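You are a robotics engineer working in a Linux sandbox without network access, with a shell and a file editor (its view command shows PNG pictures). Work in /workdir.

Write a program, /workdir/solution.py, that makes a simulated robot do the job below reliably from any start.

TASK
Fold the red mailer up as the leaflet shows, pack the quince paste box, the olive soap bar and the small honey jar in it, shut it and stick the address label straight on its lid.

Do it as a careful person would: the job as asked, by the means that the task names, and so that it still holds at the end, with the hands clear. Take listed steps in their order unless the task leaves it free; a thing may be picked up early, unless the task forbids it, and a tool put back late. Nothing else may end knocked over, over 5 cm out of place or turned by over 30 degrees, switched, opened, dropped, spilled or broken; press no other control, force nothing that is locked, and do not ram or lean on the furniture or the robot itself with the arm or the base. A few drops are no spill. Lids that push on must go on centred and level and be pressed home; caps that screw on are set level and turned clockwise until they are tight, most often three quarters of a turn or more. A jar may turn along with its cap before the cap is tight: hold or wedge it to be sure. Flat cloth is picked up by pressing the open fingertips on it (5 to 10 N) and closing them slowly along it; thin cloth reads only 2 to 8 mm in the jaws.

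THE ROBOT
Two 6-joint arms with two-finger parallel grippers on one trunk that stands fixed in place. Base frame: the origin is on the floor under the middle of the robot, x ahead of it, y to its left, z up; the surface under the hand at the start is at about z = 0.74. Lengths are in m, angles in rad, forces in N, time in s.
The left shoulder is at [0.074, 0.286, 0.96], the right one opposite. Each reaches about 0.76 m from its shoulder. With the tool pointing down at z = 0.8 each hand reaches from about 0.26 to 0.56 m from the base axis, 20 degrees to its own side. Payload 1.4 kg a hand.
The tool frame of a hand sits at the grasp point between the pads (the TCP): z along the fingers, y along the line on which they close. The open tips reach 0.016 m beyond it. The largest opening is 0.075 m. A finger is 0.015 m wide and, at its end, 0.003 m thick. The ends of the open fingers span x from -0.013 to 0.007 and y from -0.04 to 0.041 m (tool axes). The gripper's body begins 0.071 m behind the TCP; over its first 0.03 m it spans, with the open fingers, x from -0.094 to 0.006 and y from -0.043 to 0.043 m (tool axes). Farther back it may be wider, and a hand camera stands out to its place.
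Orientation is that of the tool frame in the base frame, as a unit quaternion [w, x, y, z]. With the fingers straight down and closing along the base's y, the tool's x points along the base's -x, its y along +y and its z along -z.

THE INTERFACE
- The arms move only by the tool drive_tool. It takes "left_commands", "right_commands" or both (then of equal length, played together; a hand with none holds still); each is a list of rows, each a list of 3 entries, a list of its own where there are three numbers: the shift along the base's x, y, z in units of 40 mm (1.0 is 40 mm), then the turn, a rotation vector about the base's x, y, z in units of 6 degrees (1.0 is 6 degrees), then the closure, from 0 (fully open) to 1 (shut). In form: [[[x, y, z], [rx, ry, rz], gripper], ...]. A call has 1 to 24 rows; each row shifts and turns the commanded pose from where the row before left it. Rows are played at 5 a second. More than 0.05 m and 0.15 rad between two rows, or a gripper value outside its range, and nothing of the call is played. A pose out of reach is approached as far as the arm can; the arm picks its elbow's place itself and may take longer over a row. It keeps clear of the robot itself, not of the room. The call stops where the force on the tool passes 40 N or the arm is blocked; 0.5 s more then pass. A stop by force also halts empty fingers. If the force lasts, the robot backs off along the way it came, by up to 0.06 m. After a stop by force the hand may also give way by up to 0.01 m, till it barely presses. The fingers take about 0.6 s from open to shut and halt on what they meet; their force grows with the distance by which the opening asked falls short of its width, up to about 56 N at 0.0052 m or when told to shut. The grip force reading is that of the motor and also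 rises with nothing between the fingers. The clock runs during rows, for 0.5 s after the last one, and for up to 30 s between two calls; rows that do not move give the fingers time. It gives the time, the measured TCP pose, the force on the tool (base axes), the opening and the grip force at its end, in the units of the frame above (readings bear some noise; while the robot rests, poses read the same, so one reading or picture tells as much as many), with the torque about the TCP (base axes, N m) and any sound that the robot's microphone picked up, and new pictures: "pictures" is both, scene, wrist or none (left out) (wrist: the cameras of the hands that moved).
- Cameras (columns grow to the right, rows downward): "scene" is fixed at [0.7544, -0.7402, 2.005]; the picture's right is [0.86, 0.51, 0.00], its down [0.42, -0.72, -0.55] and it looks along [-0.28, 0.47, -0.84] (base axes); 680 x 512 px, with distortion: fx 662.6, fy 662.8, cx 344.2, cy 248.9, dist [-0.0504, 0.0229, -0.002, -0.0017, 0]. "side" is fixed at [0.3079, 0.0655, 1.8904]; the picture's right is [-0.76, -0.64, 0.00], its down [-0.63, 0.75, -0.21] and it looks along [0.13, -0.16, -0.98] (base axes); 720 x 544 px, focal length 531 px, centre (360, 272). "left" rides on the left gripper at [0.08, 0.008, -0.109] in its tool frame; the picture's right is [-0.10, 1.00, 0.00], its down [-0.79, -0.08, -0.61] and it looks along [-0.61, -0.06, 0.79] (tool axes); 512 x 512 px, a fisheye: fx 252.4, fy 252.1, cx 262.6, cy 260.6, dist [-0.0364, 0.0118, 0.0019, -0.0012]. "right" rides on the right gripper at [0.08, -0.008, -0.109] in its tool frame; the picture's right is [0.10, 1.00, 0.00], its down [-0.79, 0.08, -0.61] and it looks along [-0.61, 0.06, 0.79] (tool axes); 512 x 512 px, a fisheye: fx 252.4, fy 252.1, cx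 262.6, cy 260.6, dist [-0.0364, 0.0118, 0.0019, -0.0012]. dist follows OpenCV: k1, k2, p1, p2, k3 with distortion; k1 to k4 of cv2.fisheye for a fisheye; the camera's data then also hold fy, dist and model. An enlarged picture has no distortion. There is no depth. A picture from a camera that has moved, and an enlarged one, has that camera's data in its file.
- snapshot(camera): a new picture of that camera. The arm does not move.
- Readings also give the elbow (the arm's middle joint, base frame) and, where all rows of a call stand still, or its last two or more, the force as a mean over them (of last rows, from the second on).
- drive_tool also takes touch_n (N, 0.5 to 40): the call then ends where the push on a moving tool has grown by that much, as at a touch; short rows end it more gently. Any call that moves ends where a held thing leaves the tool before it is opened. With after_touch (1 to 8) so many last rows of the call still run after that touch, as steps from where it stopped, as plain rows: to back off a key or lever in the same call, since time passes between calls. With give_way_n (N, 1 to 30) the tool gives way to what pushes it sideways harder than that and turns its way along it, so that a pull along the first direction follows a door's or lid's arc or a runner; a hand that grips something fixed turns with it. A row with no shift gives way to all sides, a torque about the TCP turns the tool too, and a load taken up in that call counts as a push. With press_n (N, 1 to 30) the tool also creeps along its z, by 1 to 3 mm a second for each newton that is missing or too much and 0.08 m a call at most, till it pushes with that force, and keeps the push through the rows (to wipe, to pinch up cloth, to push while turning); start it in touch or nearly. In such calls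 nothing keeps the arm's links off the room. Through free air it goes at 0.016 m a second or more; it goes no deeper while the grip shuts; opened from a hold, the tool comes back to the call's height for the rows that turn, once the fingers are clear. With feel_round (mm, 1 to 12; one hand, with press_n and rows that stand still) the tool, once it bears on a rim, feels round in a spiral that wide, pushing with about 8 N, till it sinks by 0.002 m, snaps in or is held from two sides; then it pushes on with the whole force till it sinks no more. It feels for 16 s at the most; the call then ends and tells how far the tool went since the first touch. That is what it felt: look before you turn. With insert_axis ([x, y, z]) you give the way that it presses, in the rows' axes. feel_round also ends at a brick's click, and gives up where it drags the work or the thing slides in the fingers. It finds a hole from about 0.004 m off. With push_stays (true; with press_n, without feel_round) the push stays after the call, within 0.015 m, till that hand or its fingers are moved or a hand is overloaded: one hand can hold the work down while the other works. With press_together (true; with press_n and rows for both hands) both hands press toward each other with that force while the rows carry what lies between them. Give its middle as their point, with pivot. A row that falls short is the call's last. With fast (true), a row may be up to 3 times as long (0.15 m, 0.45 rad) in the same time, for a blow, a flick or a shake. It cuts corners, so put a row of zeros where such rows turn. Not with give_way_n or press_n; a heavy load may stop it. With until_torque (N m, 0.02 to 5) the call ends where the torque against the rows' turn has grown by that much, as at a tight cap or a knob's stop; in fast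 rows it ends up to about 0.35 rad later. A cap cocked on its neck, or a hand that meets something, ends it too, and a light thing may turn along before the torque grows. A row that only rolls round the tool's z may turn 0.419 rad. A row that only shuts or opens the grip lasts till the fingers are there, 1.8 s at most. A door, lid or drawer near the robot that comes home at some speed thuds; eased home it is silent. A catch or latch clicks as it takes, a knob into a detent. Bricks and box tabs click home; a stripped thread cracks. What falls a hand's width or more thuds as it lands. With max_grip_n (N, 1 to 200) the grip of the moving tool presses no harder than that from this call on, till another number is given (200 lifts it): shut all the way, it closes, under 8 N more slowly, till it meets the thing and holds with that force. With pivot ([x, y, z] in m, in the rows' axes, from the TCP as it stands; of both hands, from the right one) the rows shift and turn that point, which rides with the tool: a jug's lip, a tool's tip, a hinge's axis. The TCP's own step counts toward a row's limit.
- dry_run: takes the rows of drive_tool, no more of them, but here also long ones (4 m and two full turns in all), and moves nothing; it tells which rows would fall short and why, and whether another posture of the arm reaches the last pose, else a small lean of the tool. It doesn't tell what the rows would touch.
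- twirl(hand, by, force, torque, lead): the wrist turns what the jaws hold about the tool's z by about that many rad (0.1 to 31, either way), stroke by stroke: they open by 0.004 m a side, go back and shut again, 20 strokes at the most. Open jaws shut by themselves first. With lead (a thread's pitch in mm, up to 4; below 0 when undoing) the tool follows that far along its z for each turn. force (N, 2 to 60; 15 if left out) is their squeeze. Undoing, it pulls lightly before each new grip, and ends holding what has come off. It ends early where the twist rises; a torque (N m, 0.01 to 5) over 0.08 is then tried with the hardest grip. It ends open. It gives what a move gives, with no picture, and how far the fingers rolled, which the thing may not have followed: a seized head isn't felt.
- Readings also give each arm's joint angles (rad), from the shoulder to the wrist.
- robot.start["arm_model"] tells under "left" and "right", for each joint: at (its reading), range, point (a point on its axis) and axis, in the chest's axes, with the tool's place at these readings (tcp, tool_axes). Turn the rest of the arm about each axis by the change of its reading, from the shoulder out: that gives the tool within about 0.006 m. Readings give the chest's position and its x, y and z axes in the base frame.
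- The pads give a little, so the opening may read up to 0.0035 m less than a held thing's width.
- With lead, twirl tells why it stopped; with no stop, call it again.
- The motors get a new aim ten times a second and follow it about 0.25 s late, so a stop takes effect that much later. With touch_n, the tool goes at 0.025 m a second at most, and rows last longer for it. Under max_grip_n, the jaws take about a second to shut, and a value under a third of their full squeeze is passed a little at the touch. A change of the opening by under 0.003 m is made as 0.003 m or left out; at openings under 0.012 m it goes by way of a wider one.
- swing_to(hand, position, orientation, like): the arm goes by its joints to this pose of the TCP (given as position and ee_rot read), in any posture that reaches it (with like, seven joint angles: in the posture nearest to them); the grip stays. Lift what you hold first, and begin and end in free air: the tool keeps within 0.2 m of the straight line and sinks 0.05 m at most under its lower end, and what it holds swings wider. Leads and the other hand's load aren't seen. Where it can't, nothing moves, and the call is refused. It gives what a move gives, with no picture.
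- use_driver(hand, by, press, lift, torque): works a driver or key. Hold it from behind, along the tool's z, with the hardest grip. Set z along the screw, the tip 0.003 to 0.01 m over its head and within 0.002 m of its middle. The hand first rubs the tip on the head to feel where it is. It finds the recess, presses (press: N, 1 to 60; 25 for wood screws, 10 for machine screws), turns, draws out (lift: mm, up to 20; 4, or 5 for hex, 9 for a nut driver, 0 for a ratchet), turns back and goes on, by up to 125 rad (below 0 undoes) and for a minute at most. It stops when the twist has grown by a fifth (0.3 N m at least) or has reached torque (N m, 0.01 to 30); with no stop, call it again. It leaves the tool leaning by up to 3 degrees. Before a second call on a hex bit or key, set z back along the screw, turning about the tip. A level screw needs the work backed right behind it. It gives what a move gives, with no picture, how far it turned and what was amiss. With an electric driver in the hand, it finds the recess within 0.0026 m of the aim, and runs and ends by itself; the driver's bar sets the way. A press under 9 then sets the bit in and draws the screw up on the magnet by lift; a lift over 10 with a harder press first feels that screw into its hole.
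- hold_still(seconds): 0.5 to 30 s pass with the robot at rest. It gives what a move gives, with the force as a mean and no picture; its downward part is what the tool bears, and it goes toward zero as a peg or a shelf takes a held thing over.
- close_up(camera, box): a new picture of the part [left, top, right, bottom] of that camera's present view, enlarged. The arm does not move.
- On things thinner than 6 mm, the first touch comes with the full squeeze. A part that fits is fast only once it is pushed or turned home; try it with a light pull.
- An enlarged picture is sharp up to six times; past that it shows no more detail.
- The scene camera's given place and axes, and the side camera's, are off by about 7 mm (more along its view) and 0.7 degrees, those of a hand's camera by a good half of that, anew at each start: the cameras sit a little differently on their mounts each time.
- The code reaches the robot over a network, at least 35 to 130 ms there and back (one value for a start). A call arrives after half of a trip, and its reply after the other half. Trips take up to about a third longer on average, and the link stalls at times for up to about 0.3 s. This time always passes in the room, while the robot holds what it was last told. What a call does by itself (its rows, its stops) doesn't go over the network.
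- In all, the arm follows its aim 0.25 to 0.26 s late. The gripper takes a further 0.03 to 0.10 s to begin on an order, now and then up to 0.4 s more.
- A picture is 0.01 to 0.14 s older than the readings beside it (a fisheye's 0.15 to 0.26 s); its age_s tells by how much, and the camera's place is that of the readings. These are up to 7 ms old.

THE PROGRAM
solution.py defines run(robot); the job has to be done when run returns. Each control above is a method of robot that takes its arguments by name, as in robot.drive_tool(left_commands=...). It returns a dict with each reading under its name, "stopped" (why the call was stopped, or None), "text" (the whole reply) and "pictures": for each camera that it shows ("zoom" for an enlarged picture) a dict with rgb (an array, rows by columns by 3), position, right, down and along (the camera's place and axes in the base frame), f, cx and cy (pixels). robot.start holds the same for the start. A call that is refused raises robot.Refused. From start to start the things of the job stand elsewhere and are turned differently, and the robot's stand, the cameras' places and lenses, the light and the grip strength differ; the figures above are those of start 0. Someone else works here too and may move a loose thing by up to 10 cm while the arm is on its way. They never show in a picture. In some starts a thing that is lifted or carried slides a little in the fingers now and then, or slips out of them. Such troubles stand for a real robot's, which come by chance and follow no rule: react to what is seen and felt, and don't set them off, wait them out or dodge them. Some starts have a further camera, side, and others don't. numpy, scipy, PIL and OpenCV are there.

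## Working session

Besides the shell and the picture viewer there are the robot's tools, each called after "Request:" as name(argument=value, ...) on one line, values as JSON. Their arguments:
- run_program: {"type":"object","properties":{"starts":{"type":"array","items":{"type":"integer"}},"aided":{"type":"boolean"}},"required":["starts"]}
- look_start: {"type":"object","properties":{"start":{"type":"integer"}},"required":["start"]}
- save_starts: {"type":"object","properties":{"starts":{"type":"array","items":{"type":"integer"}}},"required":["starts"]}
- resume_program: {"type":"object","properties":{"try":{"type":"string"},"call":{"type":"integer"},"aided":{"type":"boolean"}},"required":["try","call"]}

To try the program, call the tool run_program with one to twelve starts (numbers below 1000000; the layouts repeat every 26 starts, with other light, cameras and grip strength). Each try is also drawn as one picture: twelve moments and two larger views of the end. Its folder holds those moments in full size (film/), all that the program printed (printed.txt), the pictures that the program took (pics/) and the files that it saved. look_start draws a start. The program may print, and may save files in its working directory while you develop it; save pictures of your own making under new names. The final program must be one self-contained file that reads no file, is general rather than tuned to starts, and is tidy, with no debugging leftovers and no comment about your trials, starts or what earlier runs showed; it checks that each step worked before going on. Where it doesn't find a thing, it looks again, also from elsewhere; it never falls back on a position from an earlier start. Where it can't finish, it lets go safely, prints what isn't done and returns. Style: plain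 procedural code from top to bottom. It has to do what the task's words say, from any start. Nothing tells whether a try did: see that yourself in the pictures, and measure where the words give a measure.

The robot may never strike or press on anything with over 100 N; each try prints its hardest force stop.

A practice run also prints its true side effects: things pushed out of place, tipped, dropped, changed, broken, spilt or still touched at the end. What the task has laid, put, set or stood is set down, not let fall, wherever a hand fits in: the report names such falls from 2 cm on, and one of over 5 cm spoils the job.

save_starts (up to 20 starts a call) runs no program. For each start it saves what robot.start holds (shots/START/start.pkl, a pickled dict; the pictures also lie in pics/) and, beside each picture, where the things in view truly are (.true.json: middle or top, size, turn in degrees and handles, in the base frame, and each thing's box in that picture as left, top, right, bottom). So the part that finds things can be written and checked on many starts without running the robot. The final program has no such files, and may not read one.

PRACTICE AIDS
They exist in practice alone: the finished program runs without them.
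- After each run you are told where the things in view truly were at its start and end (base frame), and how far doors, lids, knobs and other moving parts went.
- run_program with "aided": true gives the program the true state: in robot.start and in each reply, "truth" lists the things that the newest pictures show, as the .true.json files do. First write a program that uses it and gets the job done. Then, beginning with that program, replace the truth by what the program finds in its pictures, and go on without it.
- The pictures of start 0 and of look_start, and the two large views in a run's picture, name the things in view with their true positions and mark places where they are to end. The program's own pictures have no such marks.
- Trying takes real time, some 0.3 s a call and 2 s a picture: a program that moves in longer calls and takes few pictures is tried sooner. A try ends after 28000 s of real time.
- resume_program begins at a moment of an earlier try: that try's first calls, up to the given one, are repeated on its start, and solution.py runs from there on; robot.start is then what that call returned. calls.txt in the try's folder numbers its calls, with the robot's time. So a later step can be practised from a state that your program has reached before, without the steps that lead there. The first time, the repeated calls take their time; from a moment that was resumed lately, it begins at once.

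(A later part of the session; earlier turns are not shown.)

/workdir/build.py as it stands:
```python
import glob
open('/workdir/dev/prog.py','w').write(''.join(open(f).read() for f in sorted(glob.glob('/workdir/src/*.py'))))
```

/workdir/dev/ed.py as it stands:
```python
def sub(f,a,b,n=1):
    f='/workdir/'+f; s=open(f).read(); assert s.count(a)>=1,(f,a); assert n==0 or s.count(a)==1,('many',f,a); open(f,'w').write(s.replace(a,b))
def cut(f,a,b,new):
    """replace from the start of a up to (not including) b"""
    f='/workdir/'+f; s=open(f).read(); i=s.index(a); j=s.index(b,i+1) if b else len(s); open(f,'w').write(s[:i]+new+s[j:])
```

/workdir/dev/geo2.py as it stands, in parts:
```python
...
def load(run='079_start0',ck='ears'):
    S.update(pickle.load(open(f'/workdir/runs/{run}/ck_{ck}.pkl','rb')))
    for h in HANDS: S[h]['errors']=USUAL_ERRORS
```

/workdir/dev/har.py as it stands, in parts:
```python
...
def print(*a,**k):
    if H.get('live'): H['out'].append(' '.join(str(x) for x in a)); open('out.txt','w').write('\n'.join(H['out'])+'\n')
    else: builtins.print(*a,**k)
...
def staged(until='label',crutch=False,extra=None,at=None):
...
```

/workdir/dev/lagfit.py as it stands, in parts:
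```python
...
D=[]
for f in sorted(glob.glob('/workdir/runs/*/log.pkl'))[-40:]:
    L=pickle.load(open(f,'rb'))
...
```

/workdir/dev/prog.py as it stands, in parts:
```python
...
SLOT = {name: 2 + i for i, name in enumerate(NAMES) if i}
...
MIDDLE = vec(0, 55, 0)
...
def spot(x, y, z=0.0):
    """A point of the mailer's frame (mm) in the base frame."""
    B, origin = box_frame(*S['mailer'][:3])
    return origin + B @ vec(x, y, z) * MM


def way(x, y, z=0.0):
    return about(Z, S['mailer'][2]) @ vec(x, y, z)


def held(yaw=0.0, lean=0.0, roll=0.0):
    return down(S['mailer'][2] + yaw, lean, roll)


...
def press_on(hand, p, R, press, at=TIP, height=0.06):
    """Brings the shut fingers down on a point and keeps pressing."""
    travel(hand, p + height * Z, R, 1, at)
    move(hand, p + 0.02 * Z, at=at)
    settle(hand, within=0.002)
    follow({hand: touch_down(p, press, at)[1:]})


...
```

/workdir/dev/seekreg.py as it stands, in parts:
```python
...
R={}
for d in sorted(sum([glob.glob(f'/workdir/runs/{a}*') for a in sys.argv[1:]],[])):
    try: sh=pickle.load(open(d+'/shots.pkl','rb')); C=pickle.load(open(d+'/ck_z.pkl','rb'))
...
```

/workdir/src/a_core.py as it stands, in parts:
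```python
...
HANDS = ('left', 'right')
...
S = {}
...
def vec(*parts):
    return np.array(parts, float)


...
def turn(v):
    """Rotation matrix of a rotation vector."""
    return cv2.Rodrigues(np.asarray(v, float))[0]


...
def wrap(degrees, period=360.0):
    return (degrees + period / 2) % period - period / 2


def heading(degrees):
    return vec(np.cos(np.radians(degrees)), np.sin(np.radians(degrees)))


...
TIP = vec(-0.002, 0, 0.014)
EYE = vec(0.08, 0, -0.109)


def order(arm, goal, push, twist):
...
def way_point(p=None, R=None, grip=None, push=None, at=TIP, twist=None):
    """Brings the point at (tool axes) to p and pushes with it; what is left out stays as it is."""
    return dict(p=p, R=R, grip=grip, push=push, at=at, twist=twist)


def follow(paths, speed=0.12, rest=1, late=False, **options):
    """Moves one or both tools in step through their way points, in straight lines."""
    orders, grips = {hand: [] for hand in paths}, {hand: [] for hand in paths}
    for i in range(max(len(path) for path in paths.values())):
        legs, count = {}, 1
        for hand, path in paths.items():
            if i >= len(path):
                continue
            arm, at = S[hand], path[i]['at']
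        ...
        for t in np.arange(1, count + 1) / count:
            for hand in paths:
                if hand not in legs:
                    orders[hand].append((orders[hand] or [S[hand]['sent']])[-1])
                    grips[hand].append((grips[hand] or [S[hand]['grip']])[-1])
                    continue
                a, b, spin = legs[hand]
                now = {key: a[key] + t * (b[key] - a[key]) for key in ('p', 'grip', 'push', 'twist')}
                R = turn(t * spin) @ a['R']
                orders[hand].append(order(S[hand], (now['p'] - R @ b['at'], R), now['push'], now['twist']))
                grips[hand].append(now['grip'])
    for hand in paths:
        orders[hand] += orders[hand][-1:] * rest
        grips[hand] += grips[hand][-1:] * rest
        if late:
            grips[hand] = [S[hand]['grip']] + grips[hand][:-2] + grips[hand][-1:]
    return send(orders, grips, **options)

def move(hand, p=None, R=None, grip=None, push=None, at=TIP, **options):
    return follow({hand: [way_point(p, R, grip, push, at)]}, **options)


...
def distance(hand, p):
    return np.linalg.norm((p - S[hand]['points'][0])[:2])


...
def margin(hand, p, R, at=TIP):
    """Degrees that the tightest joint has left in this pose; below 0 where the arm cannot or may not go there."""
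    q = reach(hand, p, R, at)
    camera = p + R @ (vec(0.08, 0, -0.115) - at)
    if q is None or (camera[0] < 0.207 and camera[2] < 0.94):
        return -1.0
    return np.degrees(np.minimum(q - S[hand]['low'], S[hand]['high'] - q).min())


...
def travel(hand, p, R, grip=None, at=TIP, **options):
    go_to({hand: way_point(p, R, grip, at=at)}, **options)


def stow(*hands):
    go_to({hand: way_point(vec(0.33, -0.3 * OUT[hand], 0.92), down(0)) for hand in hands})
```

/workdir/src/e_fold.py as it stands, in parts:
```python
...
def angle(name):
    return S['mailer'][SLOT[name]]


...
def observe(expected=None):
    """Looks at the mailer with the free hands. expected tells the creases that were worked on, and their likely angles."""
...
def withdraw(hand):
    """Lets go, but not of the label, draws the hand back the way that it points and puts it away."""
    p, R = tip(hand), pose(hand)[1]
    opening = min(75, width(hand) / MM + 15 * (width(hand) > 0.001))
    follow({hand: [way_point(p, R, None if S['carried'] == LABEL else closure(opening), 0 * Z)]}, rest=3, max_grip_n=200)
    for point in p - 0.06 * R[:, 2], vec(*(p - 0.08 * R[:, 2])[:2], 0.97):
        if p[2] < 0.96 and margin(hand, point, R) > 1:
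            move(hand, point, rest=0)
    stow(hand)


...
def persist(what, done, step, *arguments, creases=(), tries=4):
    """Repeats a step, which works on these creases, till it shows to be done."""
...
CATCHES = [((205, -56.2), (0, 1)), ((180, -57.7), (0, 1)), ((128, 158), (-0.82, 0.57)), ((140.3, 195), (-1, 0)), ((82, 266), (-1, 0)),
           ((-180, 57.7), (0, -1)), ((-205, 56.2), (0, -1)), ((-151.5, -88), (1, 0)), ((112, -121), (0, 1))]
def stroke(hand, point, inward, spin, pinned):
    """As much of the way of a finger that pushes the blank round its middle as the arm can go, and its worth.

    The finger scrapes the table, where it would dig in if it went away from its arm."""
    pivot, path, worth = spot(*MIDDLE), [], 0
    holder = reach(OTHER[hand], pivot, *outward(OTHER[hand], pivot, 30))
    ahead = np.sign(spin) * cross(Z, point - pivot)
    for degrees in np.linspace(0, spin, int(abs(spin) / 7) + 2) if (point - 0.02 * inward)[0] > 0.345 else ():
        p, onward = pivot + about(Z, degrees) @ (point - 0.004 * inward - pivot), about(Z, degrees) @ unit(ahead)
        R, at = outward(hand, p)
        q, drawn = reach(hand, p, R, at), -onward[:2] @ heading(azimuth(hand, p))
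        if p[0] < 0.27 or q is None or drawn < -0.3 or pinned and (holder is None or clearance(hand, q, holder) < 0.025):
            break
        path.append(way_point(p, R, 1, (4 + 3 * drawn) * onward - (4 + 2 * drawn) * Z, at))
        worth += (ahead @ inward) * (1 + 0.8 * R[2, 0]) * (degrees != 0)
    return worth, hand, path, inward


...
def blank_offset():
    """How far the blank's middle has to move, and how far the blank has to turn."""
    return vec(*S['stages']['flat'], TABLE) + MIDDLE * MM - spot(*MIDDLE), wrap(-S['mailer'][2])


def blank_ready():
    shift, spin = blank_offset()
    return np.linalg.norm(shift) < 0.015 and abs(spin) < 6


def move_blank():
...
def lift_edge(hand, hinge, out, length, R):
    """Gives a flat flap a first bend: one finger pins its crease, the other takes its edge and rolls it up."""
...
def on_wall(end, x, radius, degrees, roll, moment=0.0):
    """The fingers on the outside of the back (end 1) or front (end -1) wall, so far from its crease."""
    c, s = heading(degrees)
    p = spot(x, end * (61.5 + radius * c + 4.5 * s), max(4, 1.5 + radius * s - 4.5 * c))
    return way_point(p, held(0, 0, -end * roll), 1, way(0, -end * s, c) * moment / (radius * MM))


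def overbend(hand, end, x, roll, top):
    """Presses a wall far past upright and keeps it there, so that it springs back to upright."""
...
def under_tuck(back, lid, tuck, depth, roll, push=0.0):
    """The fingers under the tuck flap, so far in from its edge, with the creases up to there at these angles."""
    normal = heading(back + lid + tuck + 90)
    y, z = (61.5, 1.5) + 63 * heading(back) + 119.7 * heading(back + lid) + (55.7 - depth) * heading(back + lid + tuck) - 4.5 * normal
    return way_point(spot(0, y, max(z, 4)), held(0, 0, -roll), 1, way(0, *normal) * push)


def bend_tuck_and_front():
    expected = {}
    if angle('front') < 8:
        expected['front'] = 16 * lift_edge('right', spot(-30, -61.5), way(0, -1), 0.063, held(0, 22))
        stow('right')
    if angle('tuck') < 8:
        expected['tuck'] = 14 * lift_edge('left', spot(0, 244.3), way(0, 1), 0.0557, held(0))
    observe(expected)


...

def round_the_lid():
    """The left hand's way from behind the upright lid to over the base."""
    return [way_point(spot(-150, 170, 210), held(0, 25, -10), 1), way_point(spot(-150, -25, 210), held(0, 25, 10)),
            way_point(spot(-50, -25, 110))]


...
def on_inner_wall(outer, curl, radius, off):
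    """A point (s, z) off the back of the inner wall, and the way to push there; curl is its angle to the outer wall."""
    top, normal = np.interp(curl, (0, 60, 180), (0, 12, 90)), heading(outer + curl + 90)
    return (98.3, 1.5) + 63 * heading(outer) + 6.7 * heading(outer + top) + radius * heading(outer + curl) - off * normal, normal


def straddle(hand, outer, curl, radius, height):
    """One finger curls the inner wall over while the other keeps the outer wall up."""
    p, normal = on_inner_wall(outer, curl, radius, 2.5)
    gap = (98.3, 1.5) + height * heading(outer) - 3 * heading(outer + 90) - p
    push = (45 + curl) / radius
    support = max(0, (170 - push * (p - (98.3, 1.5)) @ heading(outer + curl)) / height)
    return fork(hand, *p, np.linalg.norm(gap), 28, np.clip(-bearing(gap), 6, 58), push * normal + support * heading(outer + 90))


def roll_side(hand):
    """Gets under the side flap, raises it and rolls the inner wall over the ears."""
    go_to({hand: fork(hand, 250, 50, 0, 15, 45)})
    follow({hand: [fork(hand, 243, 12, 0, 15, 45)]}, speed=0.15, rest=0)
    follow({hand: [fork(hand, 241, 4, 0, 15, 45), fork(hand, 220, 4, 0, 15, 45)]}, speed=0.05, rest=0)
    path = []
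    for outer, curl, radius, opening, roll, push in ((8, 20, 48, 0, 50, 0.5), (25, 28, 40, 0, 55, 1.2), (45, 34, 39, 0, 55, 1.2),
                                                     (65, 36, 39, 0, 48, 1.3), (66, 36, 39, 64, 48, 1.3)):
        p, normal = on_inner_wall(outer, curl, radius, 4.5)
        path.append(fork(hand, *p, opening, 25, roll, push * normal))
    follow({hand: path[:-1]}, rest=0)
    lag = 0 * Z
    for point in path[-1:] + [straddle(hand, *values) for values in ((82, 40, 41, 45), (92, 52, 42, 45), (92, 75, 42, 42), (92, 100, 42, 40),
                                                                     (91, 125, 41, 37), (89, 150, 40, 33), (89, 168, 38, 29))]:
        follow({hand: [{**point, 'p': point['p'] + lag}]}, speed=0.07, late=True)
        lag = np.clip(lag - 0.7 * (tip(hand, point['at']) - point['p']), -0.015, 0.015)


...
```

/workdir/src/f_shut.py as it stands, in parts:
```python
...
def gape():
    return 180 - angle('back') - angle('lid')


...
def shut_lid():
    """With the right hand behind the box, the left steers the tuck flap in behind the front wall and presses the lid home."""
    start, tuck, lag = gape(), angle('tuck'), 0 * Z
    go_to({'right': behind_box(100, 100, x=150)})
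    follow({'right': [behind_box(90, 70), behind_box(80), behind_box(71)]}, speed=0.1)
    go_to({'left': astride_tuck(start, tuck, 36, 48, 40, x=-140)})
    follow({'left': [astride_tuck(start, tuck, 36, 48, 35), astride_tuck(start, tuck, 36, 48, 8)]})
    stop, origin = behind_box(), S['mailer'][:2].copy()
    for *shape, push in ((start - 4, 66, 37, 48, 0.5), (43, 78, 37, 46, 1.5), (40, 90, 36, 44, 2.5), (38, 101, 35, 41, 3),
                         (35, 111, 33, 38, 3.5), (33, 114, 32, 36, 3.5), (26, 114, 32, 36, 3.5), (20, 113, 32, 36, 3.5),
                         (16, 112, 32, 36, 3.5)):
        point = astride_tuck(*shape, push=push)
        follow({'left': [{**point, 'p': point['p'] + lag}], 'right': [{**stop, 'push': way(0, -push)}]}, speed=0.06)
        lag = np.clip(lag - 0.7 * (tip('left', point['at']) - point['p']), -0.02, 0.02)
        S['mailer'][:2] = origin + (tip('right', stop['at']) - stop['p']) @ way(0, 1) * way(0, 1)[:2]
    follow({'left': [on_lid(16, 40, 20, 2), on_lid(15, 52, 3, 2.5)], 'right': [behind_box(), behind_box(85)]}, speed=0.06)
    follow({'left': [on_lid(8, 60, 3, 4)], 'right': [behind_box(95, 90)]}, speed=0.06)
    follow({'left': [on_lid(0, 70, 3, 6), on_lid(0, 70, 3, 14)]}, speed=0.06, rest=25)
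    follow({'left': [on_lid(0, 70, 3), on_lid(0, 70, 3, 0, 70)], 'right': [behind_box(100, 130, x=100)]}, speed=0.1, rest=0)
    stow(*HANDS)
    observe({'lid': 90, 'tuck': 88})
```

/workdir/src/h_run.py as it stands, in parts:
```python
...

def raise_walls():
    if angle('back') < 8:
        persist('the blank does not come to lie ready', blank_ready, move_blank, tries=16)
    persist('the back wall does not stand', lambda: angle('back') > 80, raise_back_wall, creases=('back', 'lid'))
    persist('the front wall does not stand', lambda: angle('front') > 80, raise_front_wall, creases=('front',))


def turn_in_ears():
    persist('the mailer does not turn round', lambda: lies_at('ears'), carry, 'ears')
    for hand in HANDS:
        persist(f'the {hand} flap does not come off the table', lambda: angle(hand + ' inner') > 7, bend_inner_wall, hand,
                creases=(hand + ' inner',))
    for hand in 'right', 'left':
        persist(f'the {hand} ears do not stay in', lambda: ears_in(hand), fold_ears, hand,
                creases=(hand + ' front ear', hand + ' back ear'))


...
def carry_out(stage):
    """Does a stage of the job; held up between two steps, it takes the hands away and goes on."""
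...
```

```bash
cd /workdir; tail -22 runs/089_start14/out.txt | cut -c1-170; python3 dev/lg.py 089_start14 410 452 RO,RT,RI,F,B,rf,rb,box | cut -c1-130
```

```text
== ck walls call 243 t=462.4 real=550
259 carry n585 0.98 e(1 -1 -1.0)  [462 40 -89] F=89 rf=-44 rb=-41
275 bend_inner_wall n585 0.96 e(1 -2 -0.3)  [464 24 -89] LI=12
291 bend_inner_wall n586 0.98 e(2 -1 -0.5)  [464 29 -89] RI=16
298 fold_ears/hold_base n259 0.96 e(2 -1 -0.7)  [464 29 -89] lb=-41
317 fold_ears n235 0.93 e(1 -1 -1.0)  [466 30 -88] F=85 rf=92
323 fold_ears/hold_base n513 0.95 e(-0 -1 -0.8)  [466 30 -88] rb=88
330 fold_ears/hold_base n224 0.95 e(0 -1 -0.6)  [466 30 -88] 
348 fold_ears n217 0.91 e(2 -0 0.1) F-5 [467 29 -89] F=83 B=78 lf=93
== ck ears call 349 t=659.7 real=810
364 fold_side/carry n578 0.93 e(1 -1 -0.2)  [462 42 -90] F=90 lb=83
372 fold_side/hold_base n256 0.91 e(1 -1 -0.0)  [462 42 -90] 
  ~~ call 399 lock_side:1566 heard: click, click
406 fold_side n557 0.90 e(1 -1 -0.6) lf+4 [463 41 -90] lf=90 LO=90 LT=89 LI=90
418 carry n541 0.90 e(3 -1 -1.0)  [460 82 -89] 
425 fold_side/hold_base n245 0.91 e(1 -2 -1.1)  [461 82 -89] B=89 lb=90
  !! call 438 roll_side:1545 row 2 (right hand): the held thing left the tool; the commanded  
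456 fold_side n559 0.92 e(2 -1 -0.7) RT-5 RI+4 [461 84 -89] rf=89 RT=32 RI=77
464 fold_side/hold_base n232 0.95 e(2 -1 -0.7)  [461 84 -89] 
492 fold_side n552 0.92 e(3 -2 -0.8)  [460 85 -89] 
carry_out:2037>lock_sides:2008>persist:1205 Trouble('the right wall does not lock')
== ck z call 493 t=947.2 real=1286
410 carry l(3 -59 32)e(1 0 -1)w2 F=90 B=88 rf=92 rb=88 box=461 41 -90
411 carry l(-0 -56 33)e(2 0 -1)w2 B=89 box=462 78 -90
412 carry box=462 79 -90
413 carry box=461 82 -89
414 carry box=460 82 -89
415 carry l(1 -50 122)e(1 4 0)w29 
416 observe 
419 stow RI=16
420 hold_base l(-65 -19 110)e(-2 -10 -3)w0 
421 hold_base l(-57 -0 52)e(-0 -2 -1)w0 
422 hold_base l(-56 3 53)e(1 0 -1)w0 
423 hold_base l(-59 -1 5)e(-1 -4 -1)w0 box=461 82 -89
424 observe 
426 stow 
427 roll_side r(253 -2 48)e(2 -3 -4)w0 
428 roll_side r(243 -4 12)e(-1 -5 -2)w0 
429 roll_side r(221 1 7)e(0 -1 1)w0 
430 roll_side r(118 5 118)e(-7 2 9)w0 RO=65 RT=9 RI=32
431 roll_side r(145 -1 83)e(-2 -3 -1)w64 RO=68 RT=6 RI=27
432 roll_side r(108 -2 76)e(-1 -6 -7)w64 rb=89 RO=88 RI=25
433 roll_side r(85 4 76)e(-0 -4 -5)w64 rb=90 RO=90 RT=14 RI=39
434 roll_side r(80 5 69)e(1 -2 -4)w61 RT=25 RI=50
435 roll_side r(77 4 57)e(1 -2 -4)w55 RT=34 RI=66
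436 roll_side r(77 4 48)e(-1 -1 -3)w44 RT=31 RI=93
437 roll_side r(82 4 42)e(-4 0 3)w32 rf=91 RO=89 RT=27 RI=114
438 roll_side l(-56 3 8)e(0 -1 2)w0 r(90 6 35)e(-7 2 4)w19 rf=90 RO=90 RT=31 RI=132 box=461 83 -89
441 roll_side l(-58 0 6)e(-1 -3 -0)w0 r(88 5 34)e(-9 1 3)w19 
442 lock_side l(-56 1 8)e(-0 -1 -2)w0 r(87 -4 6)e(2 -7 -2)w34 RT=27 RI=131
443 lock_side l(-56 -0 8)e(-1 -2 -1)w0 r(94 -2 9)e(-2 -4 -0)w8 RT=57 RI=122 box=462 84 -89
444 lock_side r(92 2 25)e(-5 0 -2)w16 RT=46 RI=124
445 lock_side r(94 3 26)e(-2 0 -1)w8 RT=56 RI=123
446 lock_side r(95 -3 21)e(-1 -6 -6)w9 RT=60 RI=120 box=461 84 -89
447 lock_side r(92 4 28)e(-4 1 1)w26 RT=48 RI=118
448 lock_side r(96 6 80)e(1 -1 -4)w0 rf=89 rb=88 RO=52 RT=32 RI=78
449 lock_side r(97 -1 64)e(2 -7 -7)w0 rb=89 RO=50 RT=34 RI=86
450 lock_side r(93 11 119)e(-3 5 3)w0 RT=32 RI=77
451 lock_side r(208 -27 131)e(5 0 -1)w0 
452 let_go_of_ l(-171 -12 135)e(-2 2 0)w0 r(203 -27 132)e(1 -0 1)w0 
```

```bash
cd /workdir; cat > dev/curl.py <<'E'
"""curl.py RUNPREFIX: outer/top/inner through roll_side and lock_side"""
import sys,pickle,glob,re
for d in sorted(sum([glob.glob(f'/workdir/runs/{a}*') for a in sys.argv[1:]],[])):
    try: L=pickle.load(open(d+'/log.pkl','rb'))
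    except Exception: continue
    grp=[]
    for l in L:
        if l[1].startswith(('roll_side','lock_side')):
            if not grp or l[0]-grp[-1][-1][0]>4: grp.append([])
            grp[-1].append(l)
    for g in grp:
        h='L' if g[0][7]['left']['rows'] else 'R'; out=[]; last=None
        for l in g:
            A=dict(a.split('=') for a in l[4].split('] ')[1].split()) if '] ' in l[4] else {}
            t=[A.get(h+k,'0') for k in 'OTI']
            if l[1][:4]!=last: out.append('|'); last=l[1][:4]
            s=(t[0]+':' if abs(float(t[0])-90)>4 else '')+t[1]+'/'+t[2]
            if float(t[0])>30 and s!=out[-1]: out.append(s)
        print(d.split('/')[-1].replace('_start',':'),g[0][0],h,' '.join(out))
E
python3 dev/curl.py 089 082 083 081
```

```text
081:0 348 L | 67:8/30 69:6/27 5/25 14/39 26/46 31/58 30/66 85:31/86 30/101 28/121 36/125 | 32/125
081:0 381 L | 51:16/70 64:16/70 16/70 84:16/73 83:19/84 79:20/89 80:21/95 23/104 26/119 34/126 | 29/127 57/123 51/121 56/123 60/120 51/117 56:32/75 63:32/84 63:32/74
081:12 475 L | 65:8/30 69:6/26 6/24 14/39 30/45 36/53 37/58 42/65 57/74 63/89 63/102 | 60/102 64/116 60/117 60/119 61/119 56/114 63:35/71 62:38/78 62:35/70
081:12 513 L | 52:35/0 52:35/70 60:35/70 83:34/70 73:34/70 76:36/75 76:37/77 78:33/84 84:42/88 48/99 53/111 | 53/109 58/121 56/119 58/122 60/119 55/115 54:35/73 52:37/81 52:35/72
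081:9 419 L | 64:9/30 69:6/26 6/25 14/38 31/44 40/49 43/53 84:53/59 70/61 77/73 78/86 | 77/83 70/110 69/109 70/110 67/102 53:43/65 51:45/73 51:43/65
081:9 456 L | 51:43/0 51:43/65 62:43/65 82:43/65 73:43/65 76:44/67 78:45/67 80:47/73 85:53/81 59/89 66/99 | 65/98 70/110 68/108 69/111 65/101 52:43/67 50:45/73 50:43/66
082:9 433 L | 64:9/30 69:6/26 6/25 15/40 31/48 47/52 66/56 89/66 95/66 | 98/64 74/106 78/102 78/103 78/102 88/92
083:9 437 L | 64:9/31 69:6/26 5/24 15/40 29/46 49/49 67/55 82/58 98/61 99/61 | 98/62 72/109 78/102 79/102 79/101 79/100 89/91
083:9 475 R | 68:7/21 71:5/18 5/18 21/31 42/32 60/32 85/32 99/35 99/60 | 98/62 77/103 80/100 81/99 95/86
089:14 380 L | 63:9/31 67:7/27 6/25 14/38 27/47 47/52 69/55 85/59 96/64 | 98/63 71/109 76/103 77/103 78/102 89/90
089:14 427 R | 65:9/32 68:6/27 6/25 14/39 25/50 34/66 31/93 27/114 31/132 | 27/131 57/122 46/124 56/123 60/120 48/118 52:32/78 50:34/86 50:32/77
089:14 466 R | 50:32/0 50:32/77 61:32/77 84:32/77 71:32/77 80:33/82 36/91 40/103 44/116 | 46/116 57/122 49/122 57/123 60/120 49/118 52:33/77 50:35/86 50:33/77
089:3 394 L | 66:9/29 70:6/26 6/24 16/38 34/42 54/43 76/45 96/45 99/60 | 98/62 72/108 79/100 79/101 80/101 80/100 80/99 94/87 92/87
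089:3 433 R | 67:9/28 70:6/23 5/22 16/38 35/44 52/46 68/50 89/50 99/60 | 98/60 72/108 78/101 78/102 79/101 79/100 95/86
089:4 381 L | 65:9/30 69:7/26 6/24 16/39 36/42 56/43 73/46 94/45 98/61 | 98/62 72/108 78/101 79/101 79/100 80/100 91/88
089:4 420 R | 67:7/28 6/25 14/40 29/47 46/52 62/59 74/67 85/75 | 88/73
089:4 454 R | 51:49/0 51:49/40 60:49/39 78:49/39 76:54/41 81:61/46 68/52 79/61 90/70 | 92/70 71/109 75/104 76/104 77/104 76/103 92/89 91/89
```

```bash
cd /workdir; cat > /tmp/e3.py <<'E'
import sys; sys.path.insert(0,'/workdir/dev')
from ed import *
# body guard
sub('src/a_core.py','''def follow(paths,''','''def off_the_body(p, R, at):
    """The attitude R, tilted about the point p as far as it takes to keep the hand's camera off the robot's trunk."""
    for _ in range(2):
        camera = R @ (EYE - at)
        if p[2] + camera[2] < TRUNK[1] and camera[2] > 0.04:
            R = turn(Y * max(0, TRUNK[0] - p[0] - camera[0]) / camera[2]) @ R
    return R


def follow(paths,''')
sub('src/a_core.py',"                R = turn(t * spin) @ a['R']\n","                R = off_the_body(now['p'], turn(t * spin) @ a['R'], b['at'])\n")
sub('src/a_core.py',"EYE = vec(0.08, 0, -0.109)\n","EYE = vec(0.08, 0, -0.109)\nTRUNK = 0.211, 0.934\n")
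sub('src/a_core.py','''    camera = p + R @ (vec(0.08, 0, -0.115) - at)
    if q is None or (camera[0] < 0.207 and camera[2] < 0.94):''','''    camera = p + R @ (EYE - at)
    if q is None or (camera[0] < TRUNK[0] and camera[2] < TRUNK[1]):''')
# withdraw
sub('src/e_fold.py','''    for point in p - 0.06 * R[:, 2], vec(*(p - 0.08 * R[:, 2])[:2], 0.97):
        if p[2] < 0.96 and margin(hand, point, R) > 1:
            move(hand, point, rest=0)
    stow(hand)''','''    if hand == 'left' and angle('back') > 45 and wrap(S['mailer'][2]) > -45 and (p - spot(0, 60)) @ way(0, 1) < 0:
        follow({hand: round_the_lid()[::-1][int(p[2] > 0.88):]}, speed=0.18, rest=0)
    else:
        for point in p - 0.06 * R[:, 2], vec(*(p - 0.08 * R[:, 2])[:2], 0.97):
            if p[2] < 0.96 and margin(hand, point, R) > 1:
                move(hand, point, rest=0)
    stow(hand)''')
sub('src/e_fold.py',"if p[0] < 0.27 or q is None or","if p[0] < 0.27 or distance(hand, p) > 0.63 or q is None or")
cut('src/e_fold.py','def bend_tuck_and_front','def round_the_lid','''def bend_front():
    caught = lift_edge('right', spot(-30, -61.5), way(0, -1), 0.063, held(0, 22))
    observe({'front': 16 * caught})


def bend_tuck():
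    caught = lift_edge('left', spot(0, 244.3), way(0, 1), 0.0557, held(0))
    observe({'tuck': 14 * caught})


def prepare_blank():
    """Keeps the flat blank near its place, and gives the flaps at its two ends a first bend."""
    if not blank_ready(1 + (angle('front') > 5)):
        move_blank()
    elif angle('front') < 10:
        bend_front()
    else:
        bend_tuck()


def raise_back_wall():
    """The right hand holds the base; the left lifts the lid by the tuck flap, then gets at the wall under it."""
    wall = lambda *values: on_wall(1, 0, *values)
    press_on('right', spot(0, -42, 5), held(0, 0, 52), 16)
    if angle('back') < 20:
        travel('left', spot(0, 315, 50), held(0, 0, -45), 1)
        follow({'left': [wall(250, 3, 45)]}, speed=0.15, rest=0)
        follow({'left': [wall(248, 0, 45), wall(230, 0, 45)]}, speed=0.05, rest=0)
        follow({'left': [under_tuck(*values) for values in ((5, 5, 20, 14, 52, 0.5), (15, 13, 22, 28, 60, 1), (35, 28, 20, 28, 60, 1.5),
                                                            (55, 43, 20, 28, 60, 2), (68, 53, 20, 28, 55, 2))]})
        follow({'left': [under_tuck(55, 43, 20, 28, 60), under_tuck(35, 28, 20, 28, 65), under_tuck(20, 15, 18, 28, 65)]},
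               speed=0.2, rest=0)
    else:
        travel('left', spot(0, 320, 60), held(0, 0, -65), 1)
    follow({'left': [wall(130, 16, 65)]}, speed=0.2, rest=0)
    follow({'left': [wall(52, *values) for values in ((18, 65), (40, 65, 0.15), (65, 60, 0.25), (90, 50, 0.35), (110, 42, 0.5),
                                                      (130, 35, 0.6))]}, speed=0.1, rest=0)
    overbend('left', 1, 0, 30, 166)
    follow({'left': [wall(52, 115, 40), wall(52, 90, 50), wall(52, 60, 60), wall(100, 40, 60),
                     way_point(spot(-40, 220, 110), held(0, 10, -45))]}, speed=0.15, rest=0)
    follow({'right': [way_point(push=0 * Z), way_point(spot(0, -42, 35)), way_point(spot(0, -110, 100))]}, rest=0)
    stow(*HANDS)
    observe({'back': 97, 'lid': -7, 'left back ear': -43, 'right back ear': -43})


''')
sub('src/e_fold.py','''    if angle('front') < 8:
        return bend_tuck_and_front()
''','''    if angle('front') < 6:
        return bend_front()
''')
sub('src/e_fold.py','''def blank_ready():
    shift, spin = blank_offset()
    return np.linalg.norm(shift) < 0.015 and abs(spin) < 6
''','''def blank_ready(slack):
    shift, spin = blank_offset()
    return np.linalg.norm(shift) < 0.015 * slack and abs(spin) < 6 * slack
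''')
cut('src/h_run.py',"def raise_walls","def turn_in_ears",'''def raise_walls():
    persist('the blank does not come to lie ready', lambda: angle('back') > 20 or blank_ready(2) and angle('front') >= 10 and angle('tuck') > 8,
            prepare_blank, creases=('front', 'tuck'), tries=30)
    persist('the back wall does not stand', lambda: angle('back') > 80, raise_back_wall, creases=('back', 'lid'))
    persist('the front wall does not stand', lambda: angle('front') > 80, raise_front_wall, creases=('front',))


''')
# curl
sub('src/e_fold.py',"top, normal = np.interp(curl, (0, 60, 180), (0, 12, 90))","top, normal = np.interp(curl, (0, 45, 130, 180), (0, 10, 85, 95))")
sub('src/e_fold.py','''((8, 20, 48, 0, 50, 0.5), (25, 28, 40, 0, 55, 1.2), (45, 34, 39, 0, 55, 1.2),
                                                     (65, 36, 39, 0, 48, 1.3), (66, 36, 39, 64, 48, 1.3)):''','''((8, 20, 48, 0, 50, 0.5), (25, 28, 38, 0, 55, 1.2), (45, 32, 30, 0, 55, 1.3),
                                                     (65, 33, 24, 0, 50, 1.5), (66, 33, 24, 52, 50, 1.5)):''')
sub('src/e_fold.py','''((82, 40, 41, 45), (92, 52, 42, 45), (92, 75, 42, 42), (92, 100, 42, 40),
                                                                     (91, 125, 41, 37), (89, 150, 40, 33), (89, 168, 38, 29))]:''','''((82, 36, 23, 45), (92, 48, 22, 45), (92, 72, 23, 42), (92, 98, 26, 40),
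                                                                     (91, 124, 31, 37), (89, 150, 36, 33), (89, 168, 38, 29))]:''')
sub('src/e_fold.py',"58), push * normal + support * heading(outer + 90))","58),\n                push * (normal + 0.3 * heading(outer + curl)) + support * heading(outer + 90))")
sub('src/e_fold.py','"""One finger curls the inner wall over while the other keeps the outer wall up."""','"""One finger curls the inner wall over while the other keeps the outer wall up.\n\n    Pushed near its crease and drawn away from it, the wall bends at the first of its two creases, as it has to."""')
sub('src/f_shut.py',"    observe({'lid': 90, 'tuck': 88})","    observe({'lid': 90, 'tuck': 88})\n    if gape() < 14:\n        S['mailer'][SLOT['lid']] = 180 - angle('back')")
E
python3 /tmp/e3.py; python3 build.py; cat > /tmp/st.py <<'E'
import sys,pickle; sys.path.insert(0,'/workdir/dev')
from har import *
S.update(pickle.load(open('/workdir/runs/089_start11/ck_clear.pkl','rb')))
for yaw in list(range(-175,180,25))+[-12,-8,8,12]:
    S['mailer'][2]=yaw; S['mailer'][:2]+=(vec(.4,.055,0)-spot(*MIDDLE))[:2]; spin=wrap(-yaw); spin=np.sign(spin)*min(abs(spin),70); m=vec(np.sign(spin),1,1)
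    w,h,path,_=max((stroke(h,spot(*vec(*p,0)*m),way(*vec(*i,0)*m),spin,True) for h in HANDS for p,i in CATCHES),key=lambda o:o[0])
    print(yaw,round(w,2),h[0],len(path),round(max([distance(h,p['p']) for p in path]+[0]),2),end='; ')
E
python3 /tmp/st.py; cat > solution.py <<'E'
import sys; sys.path.insert(0,'/workdir/dev')
from har import *
def extra():
    P.carry_out(P.lock_sides)
run=staged('sides',crutch=True,at='089_start14/ck_ears')
E
```

```text
-175 1.48 l 12 0.49; -150 1.91 l 12 0.54; -125 2.18 l 12 0.47; -100 1.44 l 8 0.38; -75 0.82 l 5 0.3; -50 1.09 l 9 0.58; -25 0.65 l 5 0.52; 0 0 l 0 0; 25 0.45 r 5 0.35; 50 0.89 r 9 0.43; 75 1.43 r 8 0.42; 100 2.08 r 12 0.52; 125 1.68 r 12 0.61; 150 1.11 r 9 0.43; 175 1.68 r 9 0.43; -12 0.35 l 3 0.47; -8 0.36 l 3 0.46; 8 0.15 r 3 0.57; 12 0.15 r 3 0.58; /workdir/dev/prog.py:33: RuntimeWarning: invalid value encountered in divide
  return np.asarray(v, float) / np.linalg.norm(v)
```

```bash
cd /workdir; cat > solution.py <<'E'
import sys; sys.path.insert(0,'/workdir/dev')
from har import *
run=staged('label',crutch=False)
E
python3 -c "
import sys; sys.path.insert(0,'dev'); import har"; python3 -m pyflakes dev/prog.py 2>/dev/null | head
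```

```text
(no output)
```

Request:
run_program(starts=[1,3,5,6,7,8,10,11,14,15], aided=true)

```text
start 1: the program ran to its end; ended at 1520 s after 777 calls; force stops 1, the hardest at 40 N; side effects: none; picture: runs/090_start1/film.png
truly, at the start (base frame, m): red mailer middle [0.394, 0.096, 0.741], turned -92.0 degrees; quince paste box middle [0.406, 0.411, 0.749], turned -14.0 degrees; red mailer inside top [0.398, 0.096, 0.743], turned -92.0 degrees; olive soap bar middle [0.543, 0.502, 0.749], turned -22.0 degrees; small honey jar middle [0.51, -0.222, 0.759], turned 172.0 degrees; address label middle [0.674, -0.245, 0.815], turned -92.0 degrees; red mailer left front ear middle [0.306, 0.221, 0.741], turned to -0.0 degrees (shut 90.0, open 0.0); red mailer left outer wall middle [0.398, 0.226, 0.741], turned to 0.0 degrees (shut 90.0, open 0.0); red mailer left wall top middle [0.399, 0.261, 0.741], turned to 0.0 degrees (shut 90.0, open 0.0); red mailer left inner wall middle [0.4, 0.295, 0.741], turned to 0.0 degrees (shut 90.0, open 0.0); red mailer front wall middle [0.302, 0.098, 0.741], turned to 0.0 degrees (shut 90.0, open 0.0); red mailer left back ear middle [0.49, 0.215, 0.741], turned to 0.0 degrees (shut 90.0, open 0.0); red mailer back wall middle [0.488, 0.093, 0.741], turned to -0.0 degrees (shut 90.0, open 0.0); red mailer right front ear middle [0.299, -0.024, 0.741], turned to -0.0 degrees (shut 90.0, open 0.0); red mailer left lid wing middle [0.583, 0.201, 0.741], turned to 0.0 degrees (shut 90.0, open 0.0); red mailer right outer wall middle [0.391, -0.034, 0.741], turned to 0.0 degrees (shut 90.0, open 0.0)
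truly, at the end (base frame, m): red mailer middle [0.422, 0.016, 0.741], turned -89.0 degrees; quince paste box middle [0.423, 0.061, 0.752], turned 0.0 degrees; red mailer inside top [0.426, 0.016, 0.743], turned -89.0 degrees; olive soap bar middle [0.406, -0.014, 0.752], turned -88.0 degrees; small honey jar middle [0.458, -0.028, 0.762], turned 170.0 degrees; address label middle [0.423, 0.014, 0.804], turned -89.0 degrees; red mailer left wall top middle [0.42, 0.112, 0.804], turned to 94.2 degrees (shut 90.0, open 0.0); red mailer left front ear middle [0.386, 0.111, 0.772], turned to 89.7 degrees (shut 90.0, open 0.0); red mailer left outer wall middle [0.42, 0.115, 0.773], turned to 89.6 degrees (shut 90.0, open 0.0); red mailer left lid wing middle [0.421, 0.104, 0.779], turned to 89.0 degrees (shut 90.0, open 0.0); red mailer left inner wall middle [0.42, 0.108, 0.773], turned to 85.2 degrees (shut 90.0, open 0.0); red mailer left back ear middle [0.454, 0.112, 0.771], turned to 89.6 degrees (shut 90.0, open 0.0); red mailer right wall top middle [0.424, -0.079, 0.804], turned to 91.6 degrees (shut 90.0, open 0.0); red mailer right front ear middle [0.39, -0.079, 0.772], turned to 89.5 degrees (shut 90.0, open 0.0); red mailer right outer wall middle [0.424, -0.082, 0.773], turned to 89.6 degrees (shut 90.0, open 0.0); red mailer right inner wall middle [0.424, -0.075, 0.773], turned to 87.7 degrees (shut 90.0, open 0.0)
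truly, parts that move: red mailer left front ear turns from 90 (shut) to 0 (open) degrees: -0 at the start, -77.1 to 167.8 on the way, 89.7 at the end; red mailer left outer wall turns from 90 (shut) to 0 (open) degrees: 0 at the start, -0.1 to 90.4 on the way, 89.6 at the end; red mailer left wall top turns from 90 (shut) to 0 (open) degrees: 0 at the start, -0.5 to 99.2 on the way, 94.2 at the end; red mailer left inner wall turns from 90 (shut) to 0 (open) degrees: 0 at the start, 0 to 108.9 on the way, 85.2 at the end; red mailer front wall turns from 90 (shut) to 0 (open) degrees: 0 at the start, 0 to 160.7 on the way, 89.4 at the end; red mailer left back ear turns from 90 (shut) to 0 (open) degrees: 0 at the start, -77.6 to 148.1 on the way, 89.6 at the end; red mailer back wall turns from 90 (shut) to 0 (open) degrees: -0 at the start, -0.2 to 160.9 on the way, 90.7 at the end; red mailer right front ear turns from 90 (shut) to 0 (open) degrees: -0 at the start, -71.8 to 161.5 on the way, 89.5 at the end
done label

start 3: the program ran to its end; ended at 1432 s after 775 calls; force stops 0; side effects: none; picture: runs/090_start3/film.png
truly, at the start (base frame, m): red mailer middle [0.332, 0.036, 0.741], turned -80.0 degrees; quince paste box middle [0.263, 0.446, 0.749], turned 131.0 degrees; red mailer inside top [0.336, 0.036, 0.743], turned -80.0 degrees; olive soap bar middle [0.359, 0.36, 0.749], turned -65.0 degrees; small honey jar middle [0.247, -0.275, 0.759], turned -104.0 degrees; address label middle [0.333, -0.383, 0.815], turned -110.0 degrees; red mailer right wall top middle [0.359, -0.127, 0.741], turned to 0.0 degrees (shut 90.0, open 0.0); red mailer left outer wall middle [0.31, 0.164, 0.741], turned to 0.0 degrees (shut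 90.0, open 0.0); red mailer left back ear middle [0.402, 0.172, 0.741], turned to 0.0 degrees (shut 90.0, open 0.0); red mailer right outer wall middle [0.353, -0.092, 0.741], turned to 0.0 degrees (shut 90.0, open 0.0); red mailer left wall top middle [0.305, 0.198, 0.741], turned to 0.0 degrees (shut 90.0, open 0.0); red mailer right front ear middle [0.262, -0.1, 0.741], turned to -0.0 degrees (shut 90.0, open 0.0); red mailer right inner wall middle [0.365, -0.161, 0.741], turned to 0.0 degrees (shut 90.0, open 0.0); red mailer left inner wall middle [0.299, 0.232, 0.741], turned to 0.0 degrees (shut 90.0, open 0.0); red mailer left front ear middle [0.221, 0.141, 0.741], turned to -0.0 degrees (shut 90.0, open 0.0); red mailer right back ear middle [0.443, -0.07, 0.741], turned to 0.0 degrees (shut 90.0, open 0.0)
truly, at the end (base frame, m): red mailer middle [0.433, 0.022, 0.741], turned -89.0 degrees; quince paste box middle [0.439, 0.065, 0.752], turned 7.0 degrees; olive soap bar middle [0.414, -0.005, 0.752], turned 90.0 degrees; small honey jar middle [0.46, -0.011, 0.762], turned -179.0 degrees; address label middle [0.428, 0.023, 0.804], turned -89.0 degrees; label feeder middle [0.372, -0.396, 0.777], turned -110.0 degrees; red mailer left wall top middle [0.431, 0.117, 0.804], turned to 94.0 degrees (shut 90.0, open 0.0); red mailer left front ear middle [0.397, 0.116, 0.772], turned to 89.7 degrees (shut 90.0, open 0.0); red mailer left outer wall middle [0.431, 0.121, 0.773], turned to 89.6 degrees (shut 90.0, open 0.0); red mailer left lid wing middle [0.432, 0.109, 0.779], turned to 89.0 degrees (shut 90.0, open 0.0); red mailer left inner wall middle [0.432, 0.113, 0.773], turned to 85.3 degrees (shut 90.0, open 0.0); red mailer right wall top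 middle [0.435, -0.073, 0.804], turned to 91.8 degrees (shut 90.0, open 0.0); red mailer left back ear middle [0.465, 0.118, 0.771], turned to 89.6 degrees (shut 90.0, open 0.0); red mailer right outer wall middle [0.435, -0.076, 0.773], turned to 89.6 degrees (shut 90.0, open 0.0); red mailer right inner wall middle [0.435, -0.069, 0.773], turned to 87.6 degrees (shut 90.0, open 0.0); red mailer right lid wing middle [0.436, -0.065, 0.779], turned to 89.0 degrees (shut 90.0, open 0.0)
truly, parts that move: red mailer right wall top turns from 90 (shut) to 0 (open) degrees: 0 at the start, -0.4 to 99.2 on the way, 91.8 at the end; red mailer left outer wall turns from 90 (shut) to 0 (open) degrees: 0 at the start, -0.2 to 90.4 on the way, 89.6 at the end; red mailer left back ear turns from 90 (shut) to 0 (open) degrees: 0 at the start, -76.9 to 147.5 on the way, 89.6 at the end; red mailer right outer wall turns from 90 (shut) to 0 (open) degrees: 0 at the start, -0.1 to 90.4 on the way, 89.6 at the end; red mailer left wall top turns from 90 (shut) to 0 (open) degrees: 0 at the start, -1.3 to 99.3 on the way, 94 at the end; red mailer right front ear turns from 90 (shut) to 0 (open) degrees: -0 at the start, -77.1 to 166.3 on the way, 89.5 at the end; red mailer right inner wall turns from 90 (shut) to 0 (open) degrees: 0 at the start, 0 to 106.3 on the way, 87.6 at the end; red mailer left inner wall turns from 90 (shut) to 0 (open) degrees: 0 at the start, 0 to 107.3 on the way, 85.3 at the end
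done label

start 5: the program ran to its end; ended at 1617 s after 836 calls; force stops 0; side effects: none; picture: runs/090_start5/film.png
truly, at the start (base frame, m): red mailer middle [0.432, -0.016, 0.741], turned -96.0 degrees; quince paste box middle [0.474, 0.32, 0.749], turned -131.0 degrees; red mailer inside top [0.436, -0.016, 0.743], turned -96.0 degrees; olive soap bar middle [0.338, 0.244, 0.749], turned 144.0 degrees; small honey jar middle [0.331, -0.386, 0.759], turned 123.0 degrees; address label middle [0.41, -0.524, 0.815], turned -121.0 degrees; red mailer left front ear middle [0.354, 0.115, 0.741], turned to -0.0 degrees (shut 90.0, open 0.0); red mailer front wall middle [0.34, -0.007, 0.741], turned to 0.0 degrees (shut 90.0, open 0.0); red mailer left outer wall middle [0.446, 0.113, 0.741], turned to 0.0 degrees (shut 90.0, open 0.0); red mailer left wall top middle [0.449, 0.148, 0.741], turned to 0.0 degrees (shut 90.0, open 0.0); red mailer left inner wall middle [0.453, 0.182, 0.741], turned to 0.0 degrees (shut 90.0, open 0.0); red mailer right front ear middle [0.329, -0.128, 0.741], turned to -0.0 degrees (shut 90.0, open 0.0); red mailer right wall top middle [0.416, -0.18, 0.741], turned to 0.0 degrees (shut 90.0, open 0.0); red mailer right outer wall middle [0.419, -0.145, 0.741], turned to 0.0 degrees (shut 90.0, open 0.0); red mailer right inner wall middle [0.412, -0.214, 0.741], turned to 0.0 degrees (shut 90.0, open 0.0); red mailer left back ear middle [0.536, 0.096, 0.741], turned to 0.0 degrees (shut 90.0, open 0.0)
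truly, at the end (base frame, m): red mailer middle [0.437, 0.015, 0.741], turned -88.0 degrees; quince paste box middle [0.438, 0.059, 0.752], turned -177.0 degrees; red mailer inside top [0.441, 0.015, 0.743], turned -88.0 degrees; olive soap bar middle [0.42, -0.011, 0.752], turned 91.0 degrees; small honey jar middle [0.471, -0.022, 0.762], turned 171.0 degrees; address label middle [0.433, 0.015, 0.804], turned -88.0 degrees; red mailer left wall top middle [0.434, 0.11, 0.804], turned to 94.2 degrees (shut 90.0, open 0.0); red mailer left front ear middle [0.4, 0.109, 0.772], turned to 89.6 degrees (shut 90.0, open 0.0); red mailer left outer wall middle [0.434, 0.114, 0.773], turned to 89.6 degrees (shut 90.0, open 0.0); red mailer left lid wing middle [0.435, 0.103, 0.779], turned to 89.0 degrees (shut 90.0, open 0.0); red mailer left inner wall middle [0.434, 0.106, 0.773], turned to 85.2 degrees (shut 90.0, open 0.0); red mailer left back ear middle [0.468, 0.111, 0.771], turned to 89.6 degrees (shut 90.0, open 0.0); red mailer right wall top middle [0.441, -0.08, 0.804], turned to 94.2 degrees (shut 90.0, open 0.0); red mailer right front ear middle [0.406, -0.081, 0.772], turned to 89.5 degrees (shut 90.0, open 0.0); red mailer right outer wall middle [0.441, -0.083, 0.773], turned to 89.6 degrees (shut 90.0, open 0.0); red mailer right inner wall middle [0.44, -0.076, 0.773], turned to 85.2 degrees (shut 90.0, open 0.0)
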